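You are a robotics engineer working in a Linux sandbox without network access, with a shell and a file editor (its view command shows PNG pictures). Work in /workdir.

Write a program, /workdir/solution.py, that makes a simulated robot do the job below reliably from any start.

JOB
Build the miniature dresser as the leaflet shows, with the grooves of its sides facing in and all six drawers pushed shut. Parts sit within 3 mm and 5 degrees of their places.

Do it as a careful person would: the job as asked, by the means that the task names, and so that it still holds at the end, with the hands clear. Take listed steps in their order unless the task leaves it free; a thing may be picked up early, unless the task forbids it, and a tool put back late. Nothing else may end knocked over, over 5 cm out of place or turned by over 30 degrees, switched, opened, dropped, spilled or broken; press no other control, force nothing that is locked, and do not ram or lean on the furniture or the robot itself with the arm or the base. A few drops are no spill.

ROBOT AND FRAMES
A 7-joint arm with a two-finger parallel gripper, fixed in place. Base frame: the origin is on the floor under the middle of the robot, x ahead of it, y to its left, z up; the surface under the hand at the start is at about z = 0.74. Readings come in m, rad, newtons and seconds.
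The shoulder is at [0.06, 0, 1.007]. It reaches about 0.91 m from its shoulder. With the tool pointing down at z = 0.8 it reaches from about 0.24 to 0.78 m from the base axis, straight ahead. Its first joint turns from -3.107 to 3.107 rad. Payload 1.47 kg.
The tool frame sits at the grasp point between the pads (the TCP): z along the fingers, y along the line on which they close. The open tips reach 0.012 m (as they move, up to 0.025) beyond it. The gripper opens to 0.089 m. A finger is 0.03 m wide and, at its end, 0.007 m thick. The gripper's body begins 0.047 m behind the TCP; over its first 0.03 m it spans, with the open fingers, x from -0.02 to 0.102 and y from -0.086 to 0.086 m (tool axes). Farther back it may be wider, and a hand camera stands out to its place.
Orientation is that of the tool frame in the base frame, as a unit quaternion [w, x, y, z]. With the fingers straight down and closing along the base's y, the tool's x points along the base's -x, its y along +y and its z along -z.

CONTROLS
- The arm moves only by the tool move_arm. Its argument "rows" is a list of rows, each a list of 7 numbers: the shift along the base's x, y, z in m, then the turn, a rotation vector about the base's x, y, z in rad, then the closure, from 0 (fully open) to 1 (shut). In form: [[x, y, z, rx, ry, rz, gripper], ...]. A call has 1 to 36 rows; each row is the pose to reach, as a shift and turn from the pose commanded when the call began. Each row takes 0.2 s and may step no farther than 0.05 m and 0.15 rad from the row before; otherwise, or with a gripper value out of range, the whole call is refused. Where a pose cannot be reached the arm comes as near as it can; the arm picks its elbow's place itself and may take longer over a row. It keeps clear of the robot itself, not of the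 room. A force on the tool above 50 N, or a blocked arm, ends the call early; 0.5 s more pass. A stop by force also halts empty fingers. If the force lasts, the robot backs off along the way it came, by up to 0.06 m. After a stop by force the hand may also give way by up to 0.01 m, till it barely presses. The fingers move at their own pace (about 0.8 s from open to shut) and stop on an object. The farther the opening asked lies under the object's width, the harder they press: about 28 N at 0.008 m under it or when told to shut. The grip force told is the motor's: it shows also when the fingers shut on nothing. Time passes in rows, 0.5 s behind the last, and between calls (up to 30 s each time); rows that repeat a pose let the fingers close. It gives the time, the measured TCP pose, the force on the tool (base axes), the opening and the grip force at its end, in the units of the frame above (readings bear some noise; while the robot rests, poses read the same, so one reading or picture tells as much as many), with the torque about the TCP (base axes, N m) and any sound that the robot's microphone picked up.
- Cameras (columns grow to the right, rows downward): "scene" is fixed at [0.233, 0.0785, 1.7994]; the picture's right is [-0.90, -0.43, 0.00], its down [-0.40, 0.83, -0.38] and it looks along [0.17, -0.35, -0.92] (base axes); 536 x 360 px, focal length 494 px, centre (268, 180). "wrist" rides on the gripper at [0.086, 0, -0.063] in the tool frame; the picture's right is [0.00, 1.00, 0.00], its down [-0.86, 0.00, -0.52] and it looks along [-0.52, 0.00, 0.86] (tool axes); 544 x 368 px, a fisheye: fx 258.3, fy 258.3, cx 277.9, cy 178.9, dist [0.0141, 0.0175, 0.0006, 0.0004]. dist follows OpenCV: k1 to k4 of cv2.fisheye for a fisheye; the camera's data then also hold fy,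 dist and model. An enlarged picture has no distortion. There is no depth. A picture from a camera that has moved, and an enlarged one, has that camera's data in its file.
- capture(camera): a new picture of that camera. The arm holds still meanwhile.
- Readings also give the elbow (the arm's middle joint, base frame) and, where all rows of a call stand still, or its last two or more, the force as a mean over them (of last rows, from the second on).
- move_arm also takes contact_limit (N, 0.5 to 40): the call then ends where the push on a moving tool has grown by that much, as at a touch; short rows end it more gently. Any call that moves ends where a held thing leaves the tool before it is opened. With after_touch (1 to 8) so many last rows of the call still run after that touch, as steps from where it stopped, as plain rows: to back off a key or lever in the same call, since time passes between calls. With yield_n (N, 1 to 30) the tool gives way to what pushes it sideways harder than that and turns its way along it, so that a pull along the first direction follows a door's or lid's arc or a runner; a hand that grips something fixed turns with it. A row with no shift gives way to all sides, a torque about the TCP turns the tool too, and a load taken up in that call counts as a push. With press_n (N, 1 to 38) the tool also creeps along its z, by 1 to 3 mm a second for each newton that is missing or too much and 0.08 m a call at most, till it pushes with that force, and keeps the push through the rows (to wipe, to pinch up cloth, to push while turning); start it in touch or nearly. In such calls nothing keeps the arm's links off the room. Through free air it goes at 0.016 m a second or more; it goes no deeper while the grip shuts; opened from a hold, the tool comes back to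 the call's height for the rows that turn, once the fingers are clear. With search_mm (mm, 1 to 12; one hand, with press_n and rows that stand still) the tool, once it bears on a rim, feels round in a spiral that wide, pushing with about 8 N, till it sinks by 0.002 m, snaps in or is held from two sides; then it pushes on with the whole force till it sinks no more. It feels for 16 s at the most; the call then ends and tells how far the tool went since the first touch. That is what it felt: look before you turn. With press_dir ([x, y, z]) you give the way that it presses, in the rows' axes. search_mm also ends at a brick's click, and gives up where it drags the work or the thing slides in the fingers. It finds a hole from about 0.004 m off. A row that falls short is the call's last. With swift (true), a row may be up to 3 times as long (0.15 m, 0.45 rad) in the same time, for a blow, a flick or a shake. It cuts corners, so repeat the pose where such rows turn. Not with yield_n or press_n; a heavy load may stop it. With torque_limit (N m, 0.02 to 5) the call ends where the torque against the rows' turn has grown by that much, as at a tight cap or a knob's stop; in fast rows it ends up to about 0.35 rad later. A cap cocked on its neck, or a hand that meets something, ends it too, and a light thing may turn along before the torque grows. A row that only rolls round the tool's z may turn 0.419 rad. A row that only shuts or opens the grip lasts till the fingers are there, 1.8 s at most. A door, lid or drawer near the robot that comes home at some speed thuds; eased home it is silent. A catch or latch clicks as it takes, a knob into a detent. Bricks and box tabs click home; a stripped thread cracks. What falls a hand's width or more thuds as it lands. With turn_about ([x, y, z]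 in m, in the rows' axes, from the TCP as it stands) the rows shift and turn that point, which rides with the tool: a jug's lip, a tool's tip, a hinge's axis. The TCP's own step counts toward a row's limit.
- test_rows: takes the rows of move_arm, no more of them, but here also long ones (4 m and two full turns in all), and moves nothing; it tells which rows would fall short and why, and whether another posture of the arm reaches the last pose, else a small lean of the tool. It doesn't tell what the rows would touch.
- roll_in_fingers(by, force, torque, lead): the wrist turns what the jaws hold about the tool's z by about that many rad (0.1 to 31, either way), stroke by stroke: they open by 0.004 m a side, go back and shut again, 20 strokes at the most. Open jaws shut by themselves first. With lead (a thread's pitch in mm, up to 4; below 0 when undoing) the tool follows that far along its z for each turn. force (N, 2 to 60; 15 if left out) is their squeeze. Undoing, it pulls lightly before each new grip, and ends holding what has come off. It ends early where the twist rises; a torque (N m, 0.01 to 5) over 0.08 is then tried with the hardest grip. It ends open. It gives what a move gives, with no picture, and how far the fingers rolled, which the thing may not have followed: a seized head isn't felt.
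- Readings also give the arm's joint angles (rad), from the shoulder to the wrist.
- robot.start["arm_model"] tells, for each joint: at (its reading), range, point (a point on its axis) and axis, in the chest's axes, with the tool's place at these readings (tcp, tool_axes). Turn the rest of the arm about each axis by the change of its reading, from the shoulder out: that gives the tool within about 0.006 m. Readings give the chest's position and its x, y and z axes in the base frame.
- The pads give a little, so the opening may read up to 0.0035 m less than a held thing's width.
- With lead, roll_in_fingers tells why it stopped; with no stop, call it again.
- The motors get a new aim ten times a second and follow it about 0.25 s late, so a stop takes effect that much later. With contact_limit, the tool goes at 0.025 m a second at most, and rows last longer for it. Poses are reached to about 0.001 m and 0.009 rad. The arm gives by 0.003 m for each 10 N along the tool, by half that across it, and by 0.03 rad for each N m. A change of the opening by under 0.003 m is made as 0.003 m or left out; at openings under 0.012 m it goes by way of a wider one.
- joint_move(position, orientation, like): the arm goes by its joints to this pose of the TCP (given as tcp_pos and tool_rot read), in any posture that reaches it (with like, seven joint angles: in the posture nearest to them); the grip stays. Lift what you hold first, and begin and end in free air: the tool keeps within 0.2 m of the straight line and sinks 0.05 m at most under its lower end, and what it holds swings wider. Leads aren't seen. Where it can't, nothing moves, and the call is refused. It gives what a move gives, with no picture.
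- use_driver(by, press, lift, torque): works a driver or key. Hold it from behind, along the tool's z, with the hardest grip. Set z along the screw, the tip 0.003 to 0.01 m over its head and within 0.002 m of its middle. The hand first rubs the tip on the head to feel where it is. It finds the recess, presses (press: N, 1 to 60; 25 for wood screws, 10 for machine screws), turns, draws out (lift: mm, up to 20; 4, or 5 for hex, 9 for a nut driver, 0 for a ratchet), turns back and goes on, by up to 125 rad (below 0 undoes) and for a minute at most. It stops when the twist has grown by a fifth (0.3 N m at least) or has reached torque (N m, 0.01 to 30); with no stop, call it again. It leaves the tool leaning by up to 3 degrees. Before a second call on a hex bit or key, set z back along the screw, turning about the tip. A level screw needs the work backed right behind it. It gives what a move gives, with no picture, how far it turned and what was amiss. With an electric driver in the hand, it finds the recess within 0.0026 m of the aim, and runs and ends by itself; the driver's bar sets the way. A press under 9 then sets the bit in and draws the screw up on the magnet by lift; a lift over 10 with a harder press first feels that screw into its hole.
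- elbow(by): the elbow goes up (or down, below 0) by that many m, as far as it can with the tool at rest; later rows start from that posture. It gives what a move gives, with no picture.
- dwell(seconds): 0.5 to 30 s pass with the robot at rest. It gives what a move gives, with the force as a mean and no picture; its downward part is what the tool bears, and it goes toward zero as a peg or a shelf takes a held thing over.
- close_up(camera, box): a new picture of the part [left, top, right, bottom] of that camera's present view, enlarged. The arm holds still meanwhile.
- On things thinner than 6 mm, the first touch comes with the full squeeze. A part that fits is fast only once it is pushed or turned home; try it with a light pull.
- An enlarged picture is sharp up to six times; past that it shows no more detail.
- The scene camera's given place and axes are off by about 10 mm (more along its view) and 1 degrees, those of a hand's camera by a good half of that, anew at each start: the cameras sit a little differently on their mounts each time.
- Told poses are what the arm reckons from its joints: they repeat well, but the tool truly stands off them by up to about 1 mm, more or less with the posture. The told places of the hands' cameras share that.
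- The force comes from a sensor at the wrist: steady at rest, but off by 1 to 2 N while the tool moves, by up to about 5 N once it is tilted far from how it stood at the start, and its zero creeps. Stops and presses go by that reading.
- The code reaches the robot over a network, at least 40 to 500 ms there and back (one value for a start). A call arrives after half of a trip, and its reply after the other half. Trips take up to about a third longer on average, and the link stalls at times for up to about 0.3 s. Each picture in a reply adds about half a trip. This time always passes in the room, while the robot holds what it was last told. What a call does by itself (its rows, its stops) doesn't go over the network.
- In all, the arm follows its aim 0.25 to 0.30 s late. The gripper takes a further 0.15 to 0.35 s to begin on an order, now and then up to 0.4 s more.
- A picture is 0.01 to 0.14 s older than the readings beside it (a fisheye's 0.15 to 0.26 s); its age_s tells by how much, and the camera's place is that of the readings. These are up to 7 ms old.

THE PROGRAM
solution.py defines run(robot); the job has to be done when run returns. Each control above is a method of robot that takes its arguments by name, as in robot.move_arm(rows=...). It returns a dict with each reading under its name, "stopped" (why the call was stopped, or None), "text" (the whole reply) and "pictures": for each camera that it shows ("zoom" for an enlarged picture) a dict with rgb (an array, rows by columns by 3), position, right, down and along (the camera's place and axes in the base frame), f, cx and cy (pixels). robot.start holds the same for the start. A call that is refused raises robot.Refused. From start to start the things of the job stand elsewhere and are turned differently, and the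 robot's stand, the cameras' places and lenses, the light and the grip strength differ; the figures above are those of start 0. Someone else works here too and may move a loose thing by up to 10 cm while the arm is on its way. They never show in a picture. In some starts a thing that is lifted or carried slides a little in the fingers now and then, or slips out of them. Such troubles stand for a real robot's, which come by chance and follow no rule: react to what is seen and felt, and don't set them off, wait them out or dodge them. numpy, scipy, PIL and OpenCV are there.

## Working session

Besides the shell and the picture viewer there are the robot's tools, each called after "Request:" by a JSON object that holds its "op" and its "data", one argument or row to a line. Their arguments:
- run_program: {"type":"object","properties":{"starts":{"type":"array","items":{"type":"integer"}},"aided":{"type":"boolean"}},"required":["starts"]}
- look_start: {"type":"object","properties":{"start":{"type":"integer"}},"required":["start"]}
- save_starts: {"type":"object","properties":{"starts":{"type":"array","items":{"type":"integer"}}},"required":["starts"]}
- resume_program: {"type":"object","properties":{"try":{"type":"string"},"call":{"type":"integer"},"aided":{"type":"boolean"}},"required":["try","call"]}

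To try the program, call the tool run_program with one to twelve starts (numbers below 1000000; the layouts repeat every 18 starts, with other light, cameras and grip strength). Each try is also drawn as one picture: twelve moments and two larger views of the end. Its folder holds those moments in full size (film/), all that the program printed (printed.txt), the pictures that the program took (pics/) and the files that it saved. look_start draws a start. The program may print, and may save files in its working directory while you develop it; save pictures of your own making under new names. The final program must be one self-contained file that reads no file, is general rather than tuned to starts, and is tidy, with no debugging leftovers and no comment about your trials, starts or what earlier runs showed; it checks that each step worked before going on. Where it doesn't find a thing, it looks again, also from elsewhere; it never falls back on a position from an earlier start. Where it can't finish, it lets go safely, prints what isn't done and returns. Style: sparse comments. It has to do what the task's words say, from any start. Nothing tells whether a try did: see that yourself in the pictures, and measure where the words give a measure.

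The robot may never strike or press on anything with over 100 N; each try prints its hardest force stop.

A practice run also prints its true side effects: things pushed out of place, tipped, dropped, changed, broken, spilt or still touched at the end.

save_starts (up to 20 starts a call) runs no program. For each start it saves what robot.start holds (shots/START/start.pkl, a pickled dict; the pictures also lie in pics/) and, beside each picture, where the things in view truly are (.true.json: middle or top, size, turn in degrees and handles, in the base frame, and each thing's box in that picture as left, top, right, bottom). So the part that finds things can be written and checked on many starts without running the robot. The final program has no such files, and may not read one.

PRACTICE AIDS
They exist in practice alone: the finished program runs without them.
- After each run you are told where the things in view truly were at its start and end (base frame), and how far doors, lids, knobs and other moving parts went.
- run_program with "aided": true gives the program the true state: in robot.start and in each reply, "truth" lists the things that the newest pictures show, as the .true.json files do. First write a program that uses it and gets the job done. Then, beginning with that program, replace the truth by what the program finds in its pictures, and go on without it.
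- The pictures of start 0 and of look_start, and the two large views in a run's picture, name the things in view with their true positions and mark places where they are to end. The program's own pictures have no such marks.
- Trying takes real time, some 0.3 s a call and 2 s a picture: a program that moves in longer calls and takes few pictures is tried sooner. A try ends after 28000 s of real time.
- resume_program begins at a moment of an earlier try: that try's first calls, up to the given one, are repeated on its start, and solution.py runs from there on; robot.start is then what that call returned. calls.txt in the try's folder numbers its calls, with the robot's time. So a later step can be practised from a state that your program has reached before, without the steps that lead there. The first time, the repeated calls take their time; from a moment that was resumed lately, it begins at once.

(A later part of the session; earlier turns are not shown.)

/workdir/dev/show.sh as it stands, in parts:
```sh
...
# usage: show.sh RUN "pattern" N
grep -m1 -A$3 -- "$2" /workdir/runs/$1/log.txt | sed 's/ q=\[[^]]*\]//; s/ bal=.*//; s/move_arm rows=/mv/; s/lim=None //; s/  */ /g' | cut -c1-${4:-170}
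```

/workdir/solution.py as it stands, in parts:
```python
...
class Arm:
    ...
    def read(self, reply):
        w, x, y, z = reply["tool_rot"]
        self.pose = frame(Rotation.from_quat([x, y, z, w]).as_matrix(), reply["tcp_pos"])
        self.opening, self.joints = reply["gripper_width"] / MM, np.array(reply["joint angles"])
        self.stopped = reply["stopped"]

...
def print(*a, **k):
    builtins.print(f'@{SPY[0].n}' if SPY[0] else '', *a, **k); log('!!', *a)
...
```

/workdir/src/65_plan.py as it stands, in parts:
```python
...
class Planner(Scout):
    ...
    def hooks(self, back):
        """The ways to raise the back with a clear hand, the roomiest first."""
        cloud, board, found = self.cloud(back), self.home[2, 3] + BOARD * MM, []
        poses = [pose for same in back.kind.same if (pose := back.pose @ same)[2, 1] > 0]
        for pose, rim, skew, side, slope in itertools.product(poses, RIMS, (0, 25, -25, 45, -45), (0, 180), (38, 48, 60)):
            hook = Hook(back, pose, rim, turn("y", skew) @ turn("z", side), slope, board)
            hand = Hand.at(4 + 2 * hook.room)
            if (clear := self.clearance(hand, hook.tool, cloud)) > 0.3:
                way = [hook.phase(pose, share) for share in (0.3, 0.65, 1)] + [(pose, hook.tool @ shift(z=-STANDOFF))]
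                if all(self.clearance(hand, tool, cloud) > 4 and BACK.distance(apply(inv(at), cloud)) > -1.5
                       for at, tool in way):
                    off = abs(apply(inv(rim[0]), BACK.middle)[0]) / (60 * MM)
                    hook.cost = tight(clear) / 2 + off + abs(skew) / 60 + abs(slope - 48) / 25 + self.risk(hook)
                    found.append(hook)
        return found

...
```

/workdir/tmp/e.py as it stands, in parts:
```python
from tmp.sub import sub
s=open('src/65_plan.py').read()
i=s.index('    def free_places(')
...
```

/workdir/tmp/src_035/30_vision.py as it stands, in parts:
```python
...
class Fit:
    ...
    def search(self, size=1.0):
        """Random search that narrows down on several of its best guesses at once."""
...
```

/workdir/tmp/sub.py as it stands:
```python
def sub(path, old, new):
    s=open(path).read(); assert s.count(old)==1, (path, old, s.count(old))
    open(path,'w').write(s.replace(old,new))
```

```bash
cd /workdir && sed 's/ q=\[[^]]*\]//; s/ bal=.*//; s/move_arm rows=/mv/; s/lim=None //; s/  */ /g' runs/039_start96/log.txt | grep -v "judge\|identify\|route\|planned\|joint_move" | cut -c1-190 | head -70
```

```text
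== back mark 2 t=401
 take back[-174. -37. -6.][88. 20. 20.] cost 1.08 room 13 g [ -0. 0. 107.] [ 0. 0. -1.] [ 1.25 0.27 0.01 2.64 0.05 -0.5 -1.59]
 [3] mv10 t=407.1 p=[220.4 479.7 888.6] F=[ 1.7 -2.1 -0.6] w=88.8 
 [4] mv3 t=408.4 p=[220.9 479.6 826.9] F=[ 1.1 -1.7 -0.5] w=88.8 
 [5] mv1 t=410.1 p=[220.9 479.4 826.8] F=[ 1.1 -1.5 -0.2] w=30.4 
 fit 1 @7 back: d=[ 0.4 0.29 -0.39][0.56 0.26 0.05] sup=0.79
 [8] mv36 lim=6.0 t=420.7 p=[241.6 535.3 823.9] F=[ 1. -1.8 -0.6] w=30.4 
 [9] mv28 lim=6.0 t=427.0 p=[259.6 588.6 850.5] F=[ 0. -0.5 -0.1] w=30.4 
 [10] mv1 t=428.5 p=[259.8 588.7 850.5] F=[ 0.1 -0.5 -0.1] w=0.0 
 [11] mv1 t=429.9 p=[259.8 588.5 850.3] F=[ 0.1 -0.9 -0.4] w=30.1 
 [12] mv15 t=433.6 p=[220.5 479.1 827.7] F=[ 1.3 -1.2 -0.7] w=30.1 
!! back: the fingers didn't get hold of the back
 [13] mv14 t=437.1 p=[231.6 522.6 968. ] F=[ 0.4 -0.3 -0.4] w=30.1 
 [15] mv1 t=439.2 p=[231.2 522.7 960. ] F=[ 0.2 -0.3 0.3] w=30.1 
 [16] mv1 t=440.8 p=[231.3 522.6 960. ] F=[ 0.2 -0.5 0.2] w=88.8 
 [19] mv5 t=443.9 p=[329.9 427.8 959.6] F=[ 0.1 -0.1 0. ] w=88.8 
 [22] mv6 t=447.1 p=[198.1 408.6 959.7] F=[0.5 0.4 0. ] w=88.8 
 FOUND 16 drawer[143. 47. -7.][ 0. 0. -121.] drawer[145. -91. -7.][ 0. 0. 100.] drawer[398. 68. -7.][ 0. -0. -6.] rail[-335. -138. -6.][ 0. -3. -180.] shelf[ 215. -158. -8.][ 5. 1. 180.] top
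 [25] mv9 t=451.5 p=[ 430.7 444.4 1039.8] F=[ 0.1 -0.5 -0.4] w=88.8 
 fit 2 @27 base+: d=[ 0.06 -0.01 0.07][0. 0.01 0.01] sup=0.69
 fit 3 @27 base+: d=[ 1.02 -0.21 0.01][0.01 0.01 1.16] sup=0.25
 fit 4 @27 base+: d=[-12.82 -0.49 0.1 ][0. 0.01 2.17] sup=0.64
 fit 5 @27 base+: d=[-0.11 -0.15 -0. ][-0. -0.01 -0.91] sup=0.20
 fit 6 @27 base+: d=[12.94 -0.5 0.1 ][ 0. 0.01 -2.16] sup=0.62
 fit 7 @27 base+: d=[-1.54 0.83 -0.04][ 0. -0.01 -0.11] sup=0.13
 fit 8 @27 base+: d=[-10.69 -2.08 0.02][0. 0. 2.65] sup=0.22
== back mark 27 t=453
 take back[-177. -29. -7.][80. 21. 19.] cost 0.68 room 13 g [-16. 0. 107.] [ 0. 0. -1.] [ 1.22 0.27 0. 2.61 -0.12 -0.47 -1.44]
 [28] mv10 t=460.8 p=[212.7 491.1 929.5] F=[ 0.8 -1.2 -0.6] w=88.8 
 OFF [-1. 0.24 1.11] 0.23506398067682846
 [30] mv4 t=467.3 p=[213.9 491.1 834.2] F=[ 1.1 -1.6 -0.7] w=88.8 
 [31] mv1 t=469.2 p=[213.9 491. 834.3] F=[ 1.2 -1.7 -0.6] w=29.6 
 fit 9 @33 back: d=[-0.3 0.07 0.14][0.63 0.45 0.03] sup=0.85
 [34] mv36 lim=6.0 t=478.9 p=[234. 550.3 828.3] F=[ 1.1 -1.6 -0.7] w=29.6 
 [35] mv28 lim=6.0 t=485.2 p=[252.2 599.8 854.3] F=[ 0.2 -0.7 -0.2] w=29.6 
 [36] mv1 t=486.7 p=[252.2 599.8 854.2] F=[ 0.1 -0.8 -0.3] w=0.0 
 [37] mv1 t=488.1 p=[252.2 599.7 854.2] F=[ 0.2 -0.7 0. ] w=30.1 
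 [38] mv15 t=491.8 p=[214.7 490.5 833.9] F=[ 0.8 -1.5 -0.4] w=30.1 
!! back: the fingers didn't get hold of the back
 [39] mv13 t=496.2 p=[219. 521.7 967.5] F=[ 0.1 -0.4 -0.1] w=30.1 
 OFF [ 0.63 -1.12 -0.89] 0.27970523204751113
 [41] mv1 t=500.0 p=[218.3 522.9 959.6] F=[ 0.3 -0.2 0.5] w=30.1 
 [42] mv1 t=501.7 p=[217.9 522.5 960. ] F=[ 0.6 -0.3 -0.1] w=88.8 
 [45] mv5 t=504.7 p=[323.7 450. 959.8] F=[ 0.2 -0.3 0.5] w=88.8 
 [48] mv6 t=508.7 p=[186.9 427.3 961. ] F=[-0.1 -0.3 0.2] w=88.8 
 FOUND 16 drawer[143. 47. -7.][ 0. 0. -121.] drawer[145. -91. -7.][ 0. 0. 100.] drawer[398. 68. -7.][ 0. -0. -6.] rail[-335. -137. -5.][ 1. -2. -180.] shelf[ 215. -158. -8.][ 5. 1. 180.] top
 [51] mv9 t=513.8 p=[ 429.7 445. 1040.5] F=[ 0. -0.3 0.4] w=88.8 
 fit 10 @53 base+: d=[ 0.02 -0.2 0.06][ 0. 0.01 -0.02] sup=0.70
 fit 11 @53 base+: d=[1.54 1.47 0.05][-0.01 0.01 -0.31] sup=0.23
 fit 12 @53 base+: d=[-12.89 -0.68 0.09][-0. 0.02 2.14] sup=0.66
 fit 13 @53 base+: d=[1.48 1.14 0.03][-0. 0.01 0.21] sup=0.23
 fit 14 @53 base+: d=[12.88 -0.68 0.07][ 0. 0.01 -2.2 ] sup=0.62
 fit 15 @53 base+: d=[ 0.66 -2.98 0.06][-0. 0.01 0.47] sup=0.13
 fit 16 @53 base+: d=[-10.34 -2.48 -0.01][ 0. -0. 2.41] sup=0.22
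== back mark 53 t=515
 take back[-180. -23. -8.][81. 20. 18.] cost 1.15 room 13 g [-32. 0. 107.] [ 0. 0. -1.] [ 1.34 0.28 -0.02 2.58 0.07 -0.46 -1.51]
 [54] mv11 t=522.8 p=[198.2 502.7 888.7] F=[ 1. -1.4 -0.7] w=88.8 
 [55] mv2 t=523.8 p=[197.8 503.9 834.5] F=[ 1. -1.5 -0.4] w=88.8 
 [56] mv1 t=525.5 p=[197.9 503.7 834.5] F=[ 1.1 -1.5 -0.4] w=30.1 
 fit 17 @58 back: d=[-0.3 -0.24 0.24][0.57 0.23 0.02] sup=0.87
 [59] mv36 lim=6.0 t=535.2 p=[218.9 562.2 828.6] F=[ 1.4 -1.6 -0.7] w=30.1 
 [60] mv28 lim=6.0 t=541.5 p=[237.7 610.8 855. ] F=[-0.2 -1.2 -0.1] w=30.1 
 [61] mv1 t=543.0 p=[238.1 610.8 855. ] F=[-0.1 -0.6 0. ] w=0.0 
 [62] mv1 t=544.5 p=[238.2 610.8 855. ] F=[ 0. -0.7 -0.1] w=30.1 
 [63] mv15 t=548.1 p=[198.6 502.4 833.4] F=[ 1.6 -2. -1.7] w=30.1 
!! back: the fingers didn't get hold of the back
 [64] mv13 t=552.6 p=[231.3 544.1 960.3] F=[ 0.1 -0.6 -0.4] w=30.1 
 [65] mv19 t=556.7 p=[ 198.1 506.8 1183.6] F=[ 0.3 -1.4 0.1] w=30.1 
 [66] mv11 t=559.6 p=[203.9 542.1 959.4] F=[ 0.4 -1.2 -0.2] w=30.1 
 [68] mv1 t=564.2 p=[203.1 541.8 960.3] F=[ 0.1 -0.9 -0.4] w=88.8 
```

View /workdir/runs/039_start96/film.png

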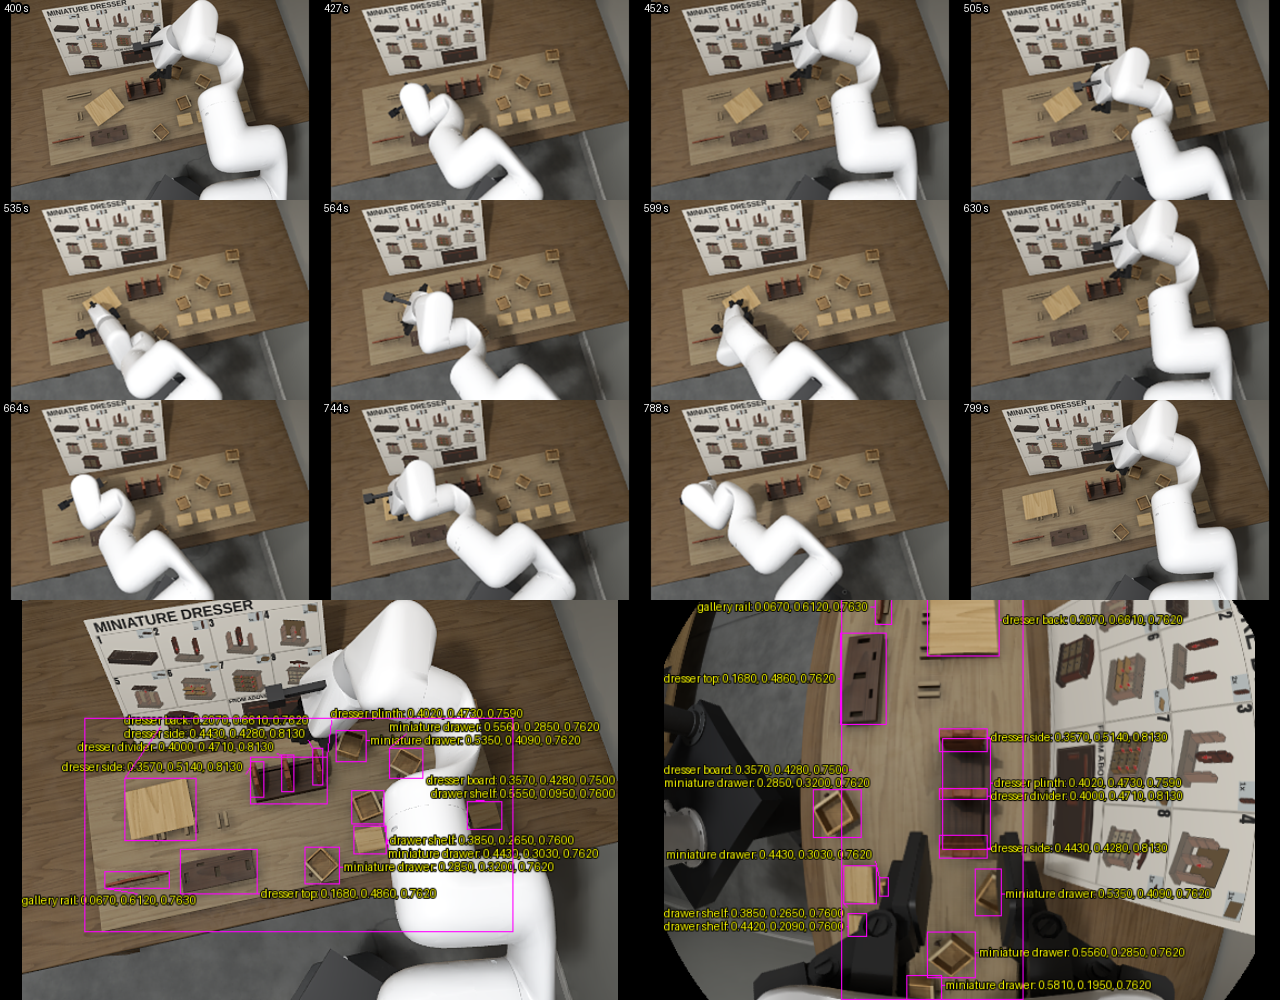

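```bash
cd /workdir && python3 - <<'EOF'
import sys; sys.path.insert(0,'tmp')
from sub import sub
sub('src/65_plan.py','"""The ways to raise the back with a clear hand, the roomiest first."""','"""The ways to raise a fallen back with a clear hand."""')
EOF
./mk.sh && awk 'length>121 {print FILENAME": "FNR": "length}' src/*.py; python3 - <<'EOF'
import ast,re,collections
src=open('/workdir/solution.py').read(); t=ast.parse(src)
names=collections.Counter(re.findall(r'[A-Za-z_]\w*',src))
for n in ast.walk(t):
    if isinstance(n,(ast.FunctionDef,ast.ClassDef)) and names[n.name]<2: print('unused def',n.name)
    if isinstance(n,ast.Name) and isinstance(n.ctx,ast.Store) and names[n.id]<2: print('unused name',n.id)
    if isinstance(n,ast.Attribute) and isinstance(n.ctx,ast.Store) and names[n.attr]<2: print('unused attr',n.attr)
print([l for l in src.splitlines() if re.search(r'open\(|pickle|truth|trial|start \d|debug|imwrite',l)])
EOF
rm -rf tmp/src_040; cp -r src tmp/src_040; cat src/30_vision.py src/35_search.py
```

```text
2021 solution.py
src/30_vision.py: 122: 122
src/35_search.py: 16: 122
src/65_plan.py: 164: 122
unused def run
[]
# ---------------------------------------------------------------- pictures

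class View:
    """A picture with its camera's pose in the base frame and, for the wrist camera, the tool's."""

    def __init__(self, picture, tool=None, opening=0.0):
        self.rgb, self.tool, self.opening = picture["rgb"], tool, opening
        self.f, self.centre = picture["f"], np.array([picture["cx"], picture["cy"]]) - 0.5
        self.fisheye = np.array(picture["dist"]) if picture.get("model") == "fisheye" else None
        rot = Rotation.from_matrix(np.c_[picture["right"], picture["down"], picture["along"]]).as_matrix()
        self.told = self.pose = frame(rot, picture["position"])
        self.size = np.array(self.rgb.shape[1::-1])
        self.smooth = cv2.GaussianBlur(self.rgb.astype(np.float32), (0, 0), 0.7)

    def mounted(self, error):
        """The camera's pose once the error of its mount (tool frame) is allowed for."""
        return self.tool @ error @ inv(self.tool) @ self.told

    def pixels(self, points):
        """Pixels of points given in the camera's frame."""
        if self.fisheye is None:
            return points[:, :2] / points[:, 2:].clip(1e-3) * self.f + self.centre
        r = norm(points[:, :2], axis=1).clip(1e-9)
        t = np.arctan2(r, points[:, 2])
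        t = t * (1 + sum(k * t ** (2 * i + 2) for i, k in enumerate(self.fisheye)))
        return points[:, :2] * (t / r)[:, None] * self.f + self.centre

    def project(self, points):
        return self.pixels(apply(inv(self.pose), np.atleast_2d(points)))

    def within(self, pixels, margin=3):
        ok = ((pixels > margin) & (pixels < self.size - 1 - margin)).all(axis=-1)
        if self.fisheye is not None:
            ok &= norm(pixels - self.centre, axis=-1) < 1.05 * self.f
        return ok

    def sample(self, pixels):
        flat = pixels.reshape(pixels.shape[0], -1, 2).astype(np.float32)
        colours = cv2.remap(self.smooth, flat, None, cv2.INTER_LINEAR, borderMode=cv2.BORDER_REPLICATE)
        return colours.reshape(*pixels.shape[:-1], 3)


class Trace:
    """The visible edge pieces of a shape in one view, with the picture's edges found across each."""

    def __init__(self, view, shape, seen_from, covers, reach):
        self.view, self.reach = view, reach
        eye = inv(seen_from)[:3, 3]
        pixels = view.pixels(apply(seen_from, shape.points))
        step = view.pixels(apply(seen_from, shape.points + MM * shape.along)) - pixels
        scale = norm(step, axis=1)
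        stride = np.round(7 / scale.clip(0.3)).clip(1).astype(int)
        index = np.flatnonzero((shape.rank % stride == 0) & (scale > 0.25) & view.within(pixels))
        index = index[~shape.hides(eye, shape.points[index])]
        for other, seen in covers:
            back = inv(seen)
            index = index[~other.hides(back[:3, 3], apply(back @ seen_from, shape.points[index]))]
        self.points, self.pixels = shape.points[index], pixels[index]
        self.group = shape.group[index]
        tangent = step[index] / scale[index, None]
        self.normal = tangent[:, ::-1] * [-1, 1]
        beyond = np.einsum("nkd,nd->nk", shape.around[index], self.points - eye).argmax(axis=1)
        outline = ~shape.wood[index, beyond]
        self.weight = np.where(outline, 1.0, np.interp(shape.bend[index], (20, 28, 50, 55), (0.02, 0.35, 0.35, 0.6)))
        self.weight *= np.where(shape.wood[index].mean(axis=1) > 0.5, 0.4, 1.0)
        self.weight *= np.minimum(1, (shape.length * scale)[index] / 5)
        apart = self.pixels[:, None] - self.pixels
        in_line = (np.abs((apart * self.normal).sum(axis=2)) < 1.5) & (np.abs(self.normal @ self.normal.T) > 0.97)
        self.weight /= (in_line * (1 - norm(apart, axis=2) / 7).clip(0)).sum(axis=1).clip(1)
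        self.pull = self.weight * shape.stress[self.group]
        self.strength = self.place = np.zeros((0, 2 * reach + 1))
        if len(index):
            self.scan(tangent, np.minimum(3.0, 0.5 * (scale * stride)[index]))

    def scan(self, tangent, half):
        offsets = np.arange(-self.reach - 2, self.reach + 3)
        grid = (self.pixels[:, None, None] + offsets[:, None, None] * self.normal[:, None, None]
                + np.linspace(-1, 1, 5)[:, None] * (tangent * half[:, None])[:, None, None])
        colour = self.view.sample(grid).mean(axis=2)
        slope = norm(colour[:, 2:] - colour[:, :-2], axis=2)
        level = (colour[:, 2:] + colour[:, :-2]).mean(axis=2) / 2
        left, mid, right = slope[:, :-2], slope[:, 1:-1], slope[:, 2:]
        contrast = (mid - 1.5).clip(0) / (level[:, 1:-1] + 25)
        peak = (mid > left) & (mid >= right) & self.view.within(grid[:, 2:-2, 2], 1)
        self.strength = peak * contrast ** 2 / (contrast ** 2 + 0.09 ** 2)
        self.place = offsets[2:-2] + peak * 0.5 * (right - left) / (2 * mid - left - right).clip(1e-6)

    def offsets(self, seen_from):
        return ((self.view.pixels(apply(seen_from, self.points)) - self.pixels) * self.normal).sum(axis=1)


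class Fit:
    """Fits parameters to pictures. Each sight is (view, shape, parameters -> pose in the camera, covers)."""

    def __init__(self, sights, sigma, start=None, search=True):
        self.sights, self.sigma = sights, np.asarray(sigma, float)
        self.d = np.zeros(len(self.sigma)) if start is None else np.array(start, float)
        self.support = self.balance = self.evidence = 0.0
        if search and self.trace(None):
            self.search()
            if self.trace(6):
                self.search(0.25)
        for widths in ((2.5, 1.8, 1.3), (1.3, 1.0, 0.8, 0.8)):
            if self.trace(7):
                for width in widths:
                    self.refine(width)

    def trace(self, reach):
        """Looks across the edges as they now lie, and takes their motion as linear in the parameters."""
        traces, rates = [], []
        nudges = 0.01 * np.diag(self.sigma)
        if not self.sights or reach is None and not self.trace(1):
            return False
        if reach is None:
            reach = int(np.clip(3 * np.percentile(norm(self.rate, axis=1), 90), 6, 90))
        for view, shape, seen_from, covers in self.sights:
            t = Trace(view, shape, seen_from(self.d), covers, reach)
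            traces.append(t)
            rates.append(np.transpose([t.offsets(seen_from(self.d + n)) for n in nudges]) * 100)
        self.traces, self.reach, self.rate, self.at = traces, reach, np.vstack(rates), self.d / self.sigma
        self.strength, self.place, self.weight, self.pull, self.group = (
            np.concatenate(column) for column in zip(*((t.strength, t.place, t.weight, t.pull, t.group) for t in traces)))
        self.count = len(self.weight)
        return self.count >= 8

    def table(self, width):
        """For each edge piece and offset, how well a picture edge bears it out."""
        best = self.strength.copy()
        for k in range(1, int(2.5 * width) + 1):
            fade = np.exp(-0.5 * (k / width) ** 2)
            best[:, k:] = np.maximum(best[:, k:], fade * self.strength[:, :-k])
            best[:, :-k] = np.maximum(best[:, :-k], fade * self.strength[:, k:])
        return np.pad(best * self.pull[:, None], ((0, 0), (1, 1))).astype(np.float32)

    def search(self, size=1.0):
        """Random search that narrows down on several of its best guesses at once."""
        rng = np.random.default_rng(0)
        rows = np.arange(0, self.count, 1 + self.count // 350)
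        rate, n = self.rate[rows], len(self.at)
        gain, axes = np.linalg.eigh(rate.T @ rate / len(rows))
        pixels = np.sqrt(gain.clip(1e-9))
        width = max(1.0, min(self.reach / 8, size * pixels.max() / 2.5))
        steps = np.minimum(1.3 * size, self.reach / 2 / pixels)
        seeds, each = self.at[None], 6000
        while True:
            guesses = seeds[:, None] + (rng.normal(size=(len(seeds), each, n)) * steps) @ axes.T
            guesses = np.vstack([seeds, guesses.reshape(-1, n)])
            cells = np.rint((guesses - self.at) @ rate.T).astype(int).clip(-self.reach - 1, self.reach + 1)
            score = self.table(width)[rows, cells + self.reach + 1].sum(axis=1) / self.pull[rows].sum()
            order = np.argsort(0.004 * (guesses ** 2).sum(axis=1) - score)[:300]
            seeds = guesses[order[:1]]
            for g in guesses[order]:
                if len(seeds) < 10 and norm((seeds - g) @ axes * pixels, axis=1).min() > 1.5 * width:
                    seeds = np.vstack([seeds, g])
            if width < 0.8:
                break
            steps, each, width = np.minimum(0.7 * size, 0.8 * width / pixels), 350, 0.75 * width
        self.d = seeds[0] * self.sigma

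    def refine(self, width):
        x = self.d / self.sigma
        miss = self.place - (self.rate @ (x - self.at))[:, None]
        vote = self.strength * np.exp(-0.5 * (miss / width) ** 2)
        best = np.arange(self.count), vote.argmax(axis=1)
        miss, vote = miss[best], vote[best]
        w = vote * self.pull / 2.0 ** 2
        information = self.rate.T @ (self.rate * w[:, None]) + np.eye(len(x))
        self.d = (x + np.linalg.solve(information, self.rate.T @ (w * miss) - x)) * self.sigma
        self.support = float(vote @ self.weight / self.weight.sum())
        self.evidence = float((np.sqrt(vote) - 0.4) @ self.weight)
        votes, totals = (np.bincount(self.group, w, 3) for w in (vote * self.weight, self.weight))
        self.balance = float(np.exp(np.log((votes + 0.5) / (totals + 3)).mean()))


def widen(fit, sigma, *stages):
    """Fits with narrow doubt, then with that of each stage (below, margin, sigma) if the support is below its mark.

    A wider fit is kept only if it does better by the margin.
    """
    best = fit(sigma)
    for below, margin, wider in stages:
        if best.support < below and (other := fit(wider)).support > best.support + margin:
            best = other
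    return best


# ---------------------------------------------------------------- finding things

def resting(shape, rot, lift=0.0):
    """The pose of a shape that rests with this turn on the board, or this far (mm) above it."""
    x, y, _ = apply(rot, shape.middle)
    return frame(pos=(-x, -y, (BOARD + lift) * MM - apply(rot, shape.corners)[:, 2].min())) @ rot


class Template:
    """A resting shape's edges as seen from above, in three groups by their direction."""

    LAYER = 4.5

    def __init__(self, shape, rot, lift=0.0):
        self.rest = resting(shape, rot, lift)
        eyes = [apply(inv(self.rest), np.array([0.13 * np.cos(a), 0.13 * np.sin(a), 0.33])) for a in np.arange(8) * 0.785]
        index = np.flatnonzero((shape.rank % (6 if shape.radius > 0.05 else 5) == 0) & (shape.bend > 40))
        seen = np.mean([~shape.hides(eye, shape.points[index]) for eye in eyes], axis=0)
        seen *= np.where(shape.wood[index].mean(axis=1) > 0.5, 0.4, 1.0)
        index, seen = index[seen > 0.3], seen[seen > 0.3]
        points, along = apply(self.rest, shape.points[index]) / MM, shape.along[index] @ rot[:3, :3].T
        self.upright = np.abs(along[:, 2]) > 0.8
        layer = (points[:, 2] - BOARD) / self.LAYER
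        self.layer = np.rint(np.where(self.upright, 4 * np.rint(layer / 4), layer)).astype(int)
        self.points, self.angle = points[:, :2], np.arctan2(along[:, 1], along[:, 0])
        self.group = np.abs(along).argmax(axis=1)
        totals = np.bincount(self.group, seen, 3)
        self.weight, self.power = seen / totals[self.group], np.sqrt(totals) / np.sqrt(totals).sum()
        self.radius = norm(self.points, axis=1).max()


class Chart:
    """The edges of several views laid onto level planes over an area (mm, in the frame `home`)."""

    def __init__(self, views, home, area, pitch=2.0):
        self.views, self.home, self.pitch, self.layers = views, home, pitch, {}
        self.xs, self.ys = (np.arange(a, b, pitch) for a, b in area)
        self.tensors = [self.tensor(view) for view in views]

    def tensor(self, view):
        """For each pixel: how surely it lies on an edge, times the edge's direction; and whether it counts."""
        height = view.pose[2, 3] - self.home[2, 3]
        scale = view.f * MM * max(0.5, -view.pose[2, 2]) / height
        light = np.log(view.smooth + 25)
        gx, gy = (cv2.Sobel(light, cv2.CV_32F, *order, scale=0.25) for order in ((1, 0), (0, 1)))
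        tensor = np.dstack([(a * b).mean(axis=2) for a, b in ((gx, gx), (gx, gy), (gy, gy))])
        tensor /= tensor[..., :1] + tensor[..., 2:] + 0.07 ** 2
        tensor = cv2.GaussianBlur(tensor, (0, 0), max(0.4, 0.45 * self.pitch * scale))
        valid = view.within(np.dstack(np.meshgrid(*map(np.arange, view.size)))).astype(np.uint8)
        for solid in Hand.at(view.opening).shown.solids if view.tool is not None else ():
            outline = view.project(apply(view.tool, solid.points)).clip(-3000, 3000).astype(np.int32)
            cv2.fillConvexPoly(valid, cv2.convexHull(outline), 0)
        return np.dstack([tensor, cv2.erode(valid, np.ones((7, 7)))]).astype(np.float32)

    def layer(self, index):
        """Evidence at one height: for level edges (two maps, by twice their angle) and for upright ones."""
        if index not in self.layers:
            x, y = np.meshgrid(self.xs, self.ys)
            points = np.stack([x, y, 0 * x + BOARD + index * Template.LAYER], axis=-1) * MM
            total, count = np.zeros((3, *x.shape), np.float32), 0.1
            for view, tensor in zip(self.views, self.tensors):
                pixels = view.project(apply(self.home, points.reshape(-1, 3))).reshape(*x.shape, 2)
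                pixels = pixels.clip(-1e4, 1e4).astype(np.float32)
                a, b, c, valid = np.moveaxis(cv2.remap(tensor, pixels, None, cv2.INTER_LINEAR), -1, 0)
                (uy, vy), (ux, vx) = (np.moveaxis(np.gradient(pixels, axis=k), -1, 0) for k in (0, 1))
                xx, xy, yy = (a * p * r + b * (p * s + q * r) + c * q * s
                              for p, q, r, s in ((ux, vx, ux, vx), (ux, vx, uy, vy), (uy, vy, uy, vy)))
                gain = valid * (a + c) / (xx + yy + 1e-9)
                cos, sin = (yy - xx) * gain, -2 * xy * gain
                eye = apply(inv(self.home), view.pose[:3, 3]) / MM
                ray = 2 * np.arctan2(y - eye[1], x - eye[0])
                total += [cos, sin, cos * np.cos(ray) + sin * np.sin(ray)]
                count = count + valid
            self.layers[index] = (total / count).astype(np.float32)
        return self.layers[index]

    def find(self, template, count):
        """The best places for a template, as (score, pose)."""
        edge = int(template.radius / self.pitch) + 2
        maps = {k: np.pad(self.layer(k), ((0, 0), (edge, edge), (edge, edge))) for k in set(template.layer)}
        rows, columns = len(self.ys), len(self.xs)
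        best, yaws = np.full((rows, columns), -1, np.float32), np.zeros((rows, columns))
        for yaw in np.linspace(0, 2 * np.pi, 4 * int(template.radius / self.pitch + 1), endpoint=False):
            rot = np.array([[np.cos(yaw), -np.sin(yaw)], [np.sin(yaw), np.cos(yaw)]])
            cells = np.rint(template.points @ rot.T / self.pitch).astype(int) + edge
            angle = 2 * (template.angle + yaw)
            gains = np.c_[np.cos(angle), np.sin(angle), 0 * angle]
            gains = np.where(template.upright[:, None], [0, 0, 1], gains) * template.weight[:, None]
            sums = np.zeros((3, rows, columns), np.float32)
            for (i, j), layer, gain, group in zip(cells, template.layer, gains, template.group):
                for k in np.flatnonzero(np.abs(gain) > 0.1 * np.abs(gain).max()):
                    cv2.scaleAdd(maps[layer][k, j:j + rows, i:i + columns], gain[k], sums[group], sums[group])
            score = np.exp(np.tensordot(template.power.astype(np.float32), np.log(sums.clip(0.01)), 1))
            yaws[score > best] = yaw
            best = np.maximum(best, score)
        found = []
        for _ in range(count):
            j, i = np.unravel_index(best.argmax(), best.shape)
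            pose = self.home @ shift(self.xs[i], self.ys[j]) @ turn("z", yaws[j, i] / DEG) @ template.rest
            found.append((float(best[j, i]), pose))
            cv2.circle(best, (int(i), int(j)), int(22 / self.pitch), -1, -1)
        return found
```

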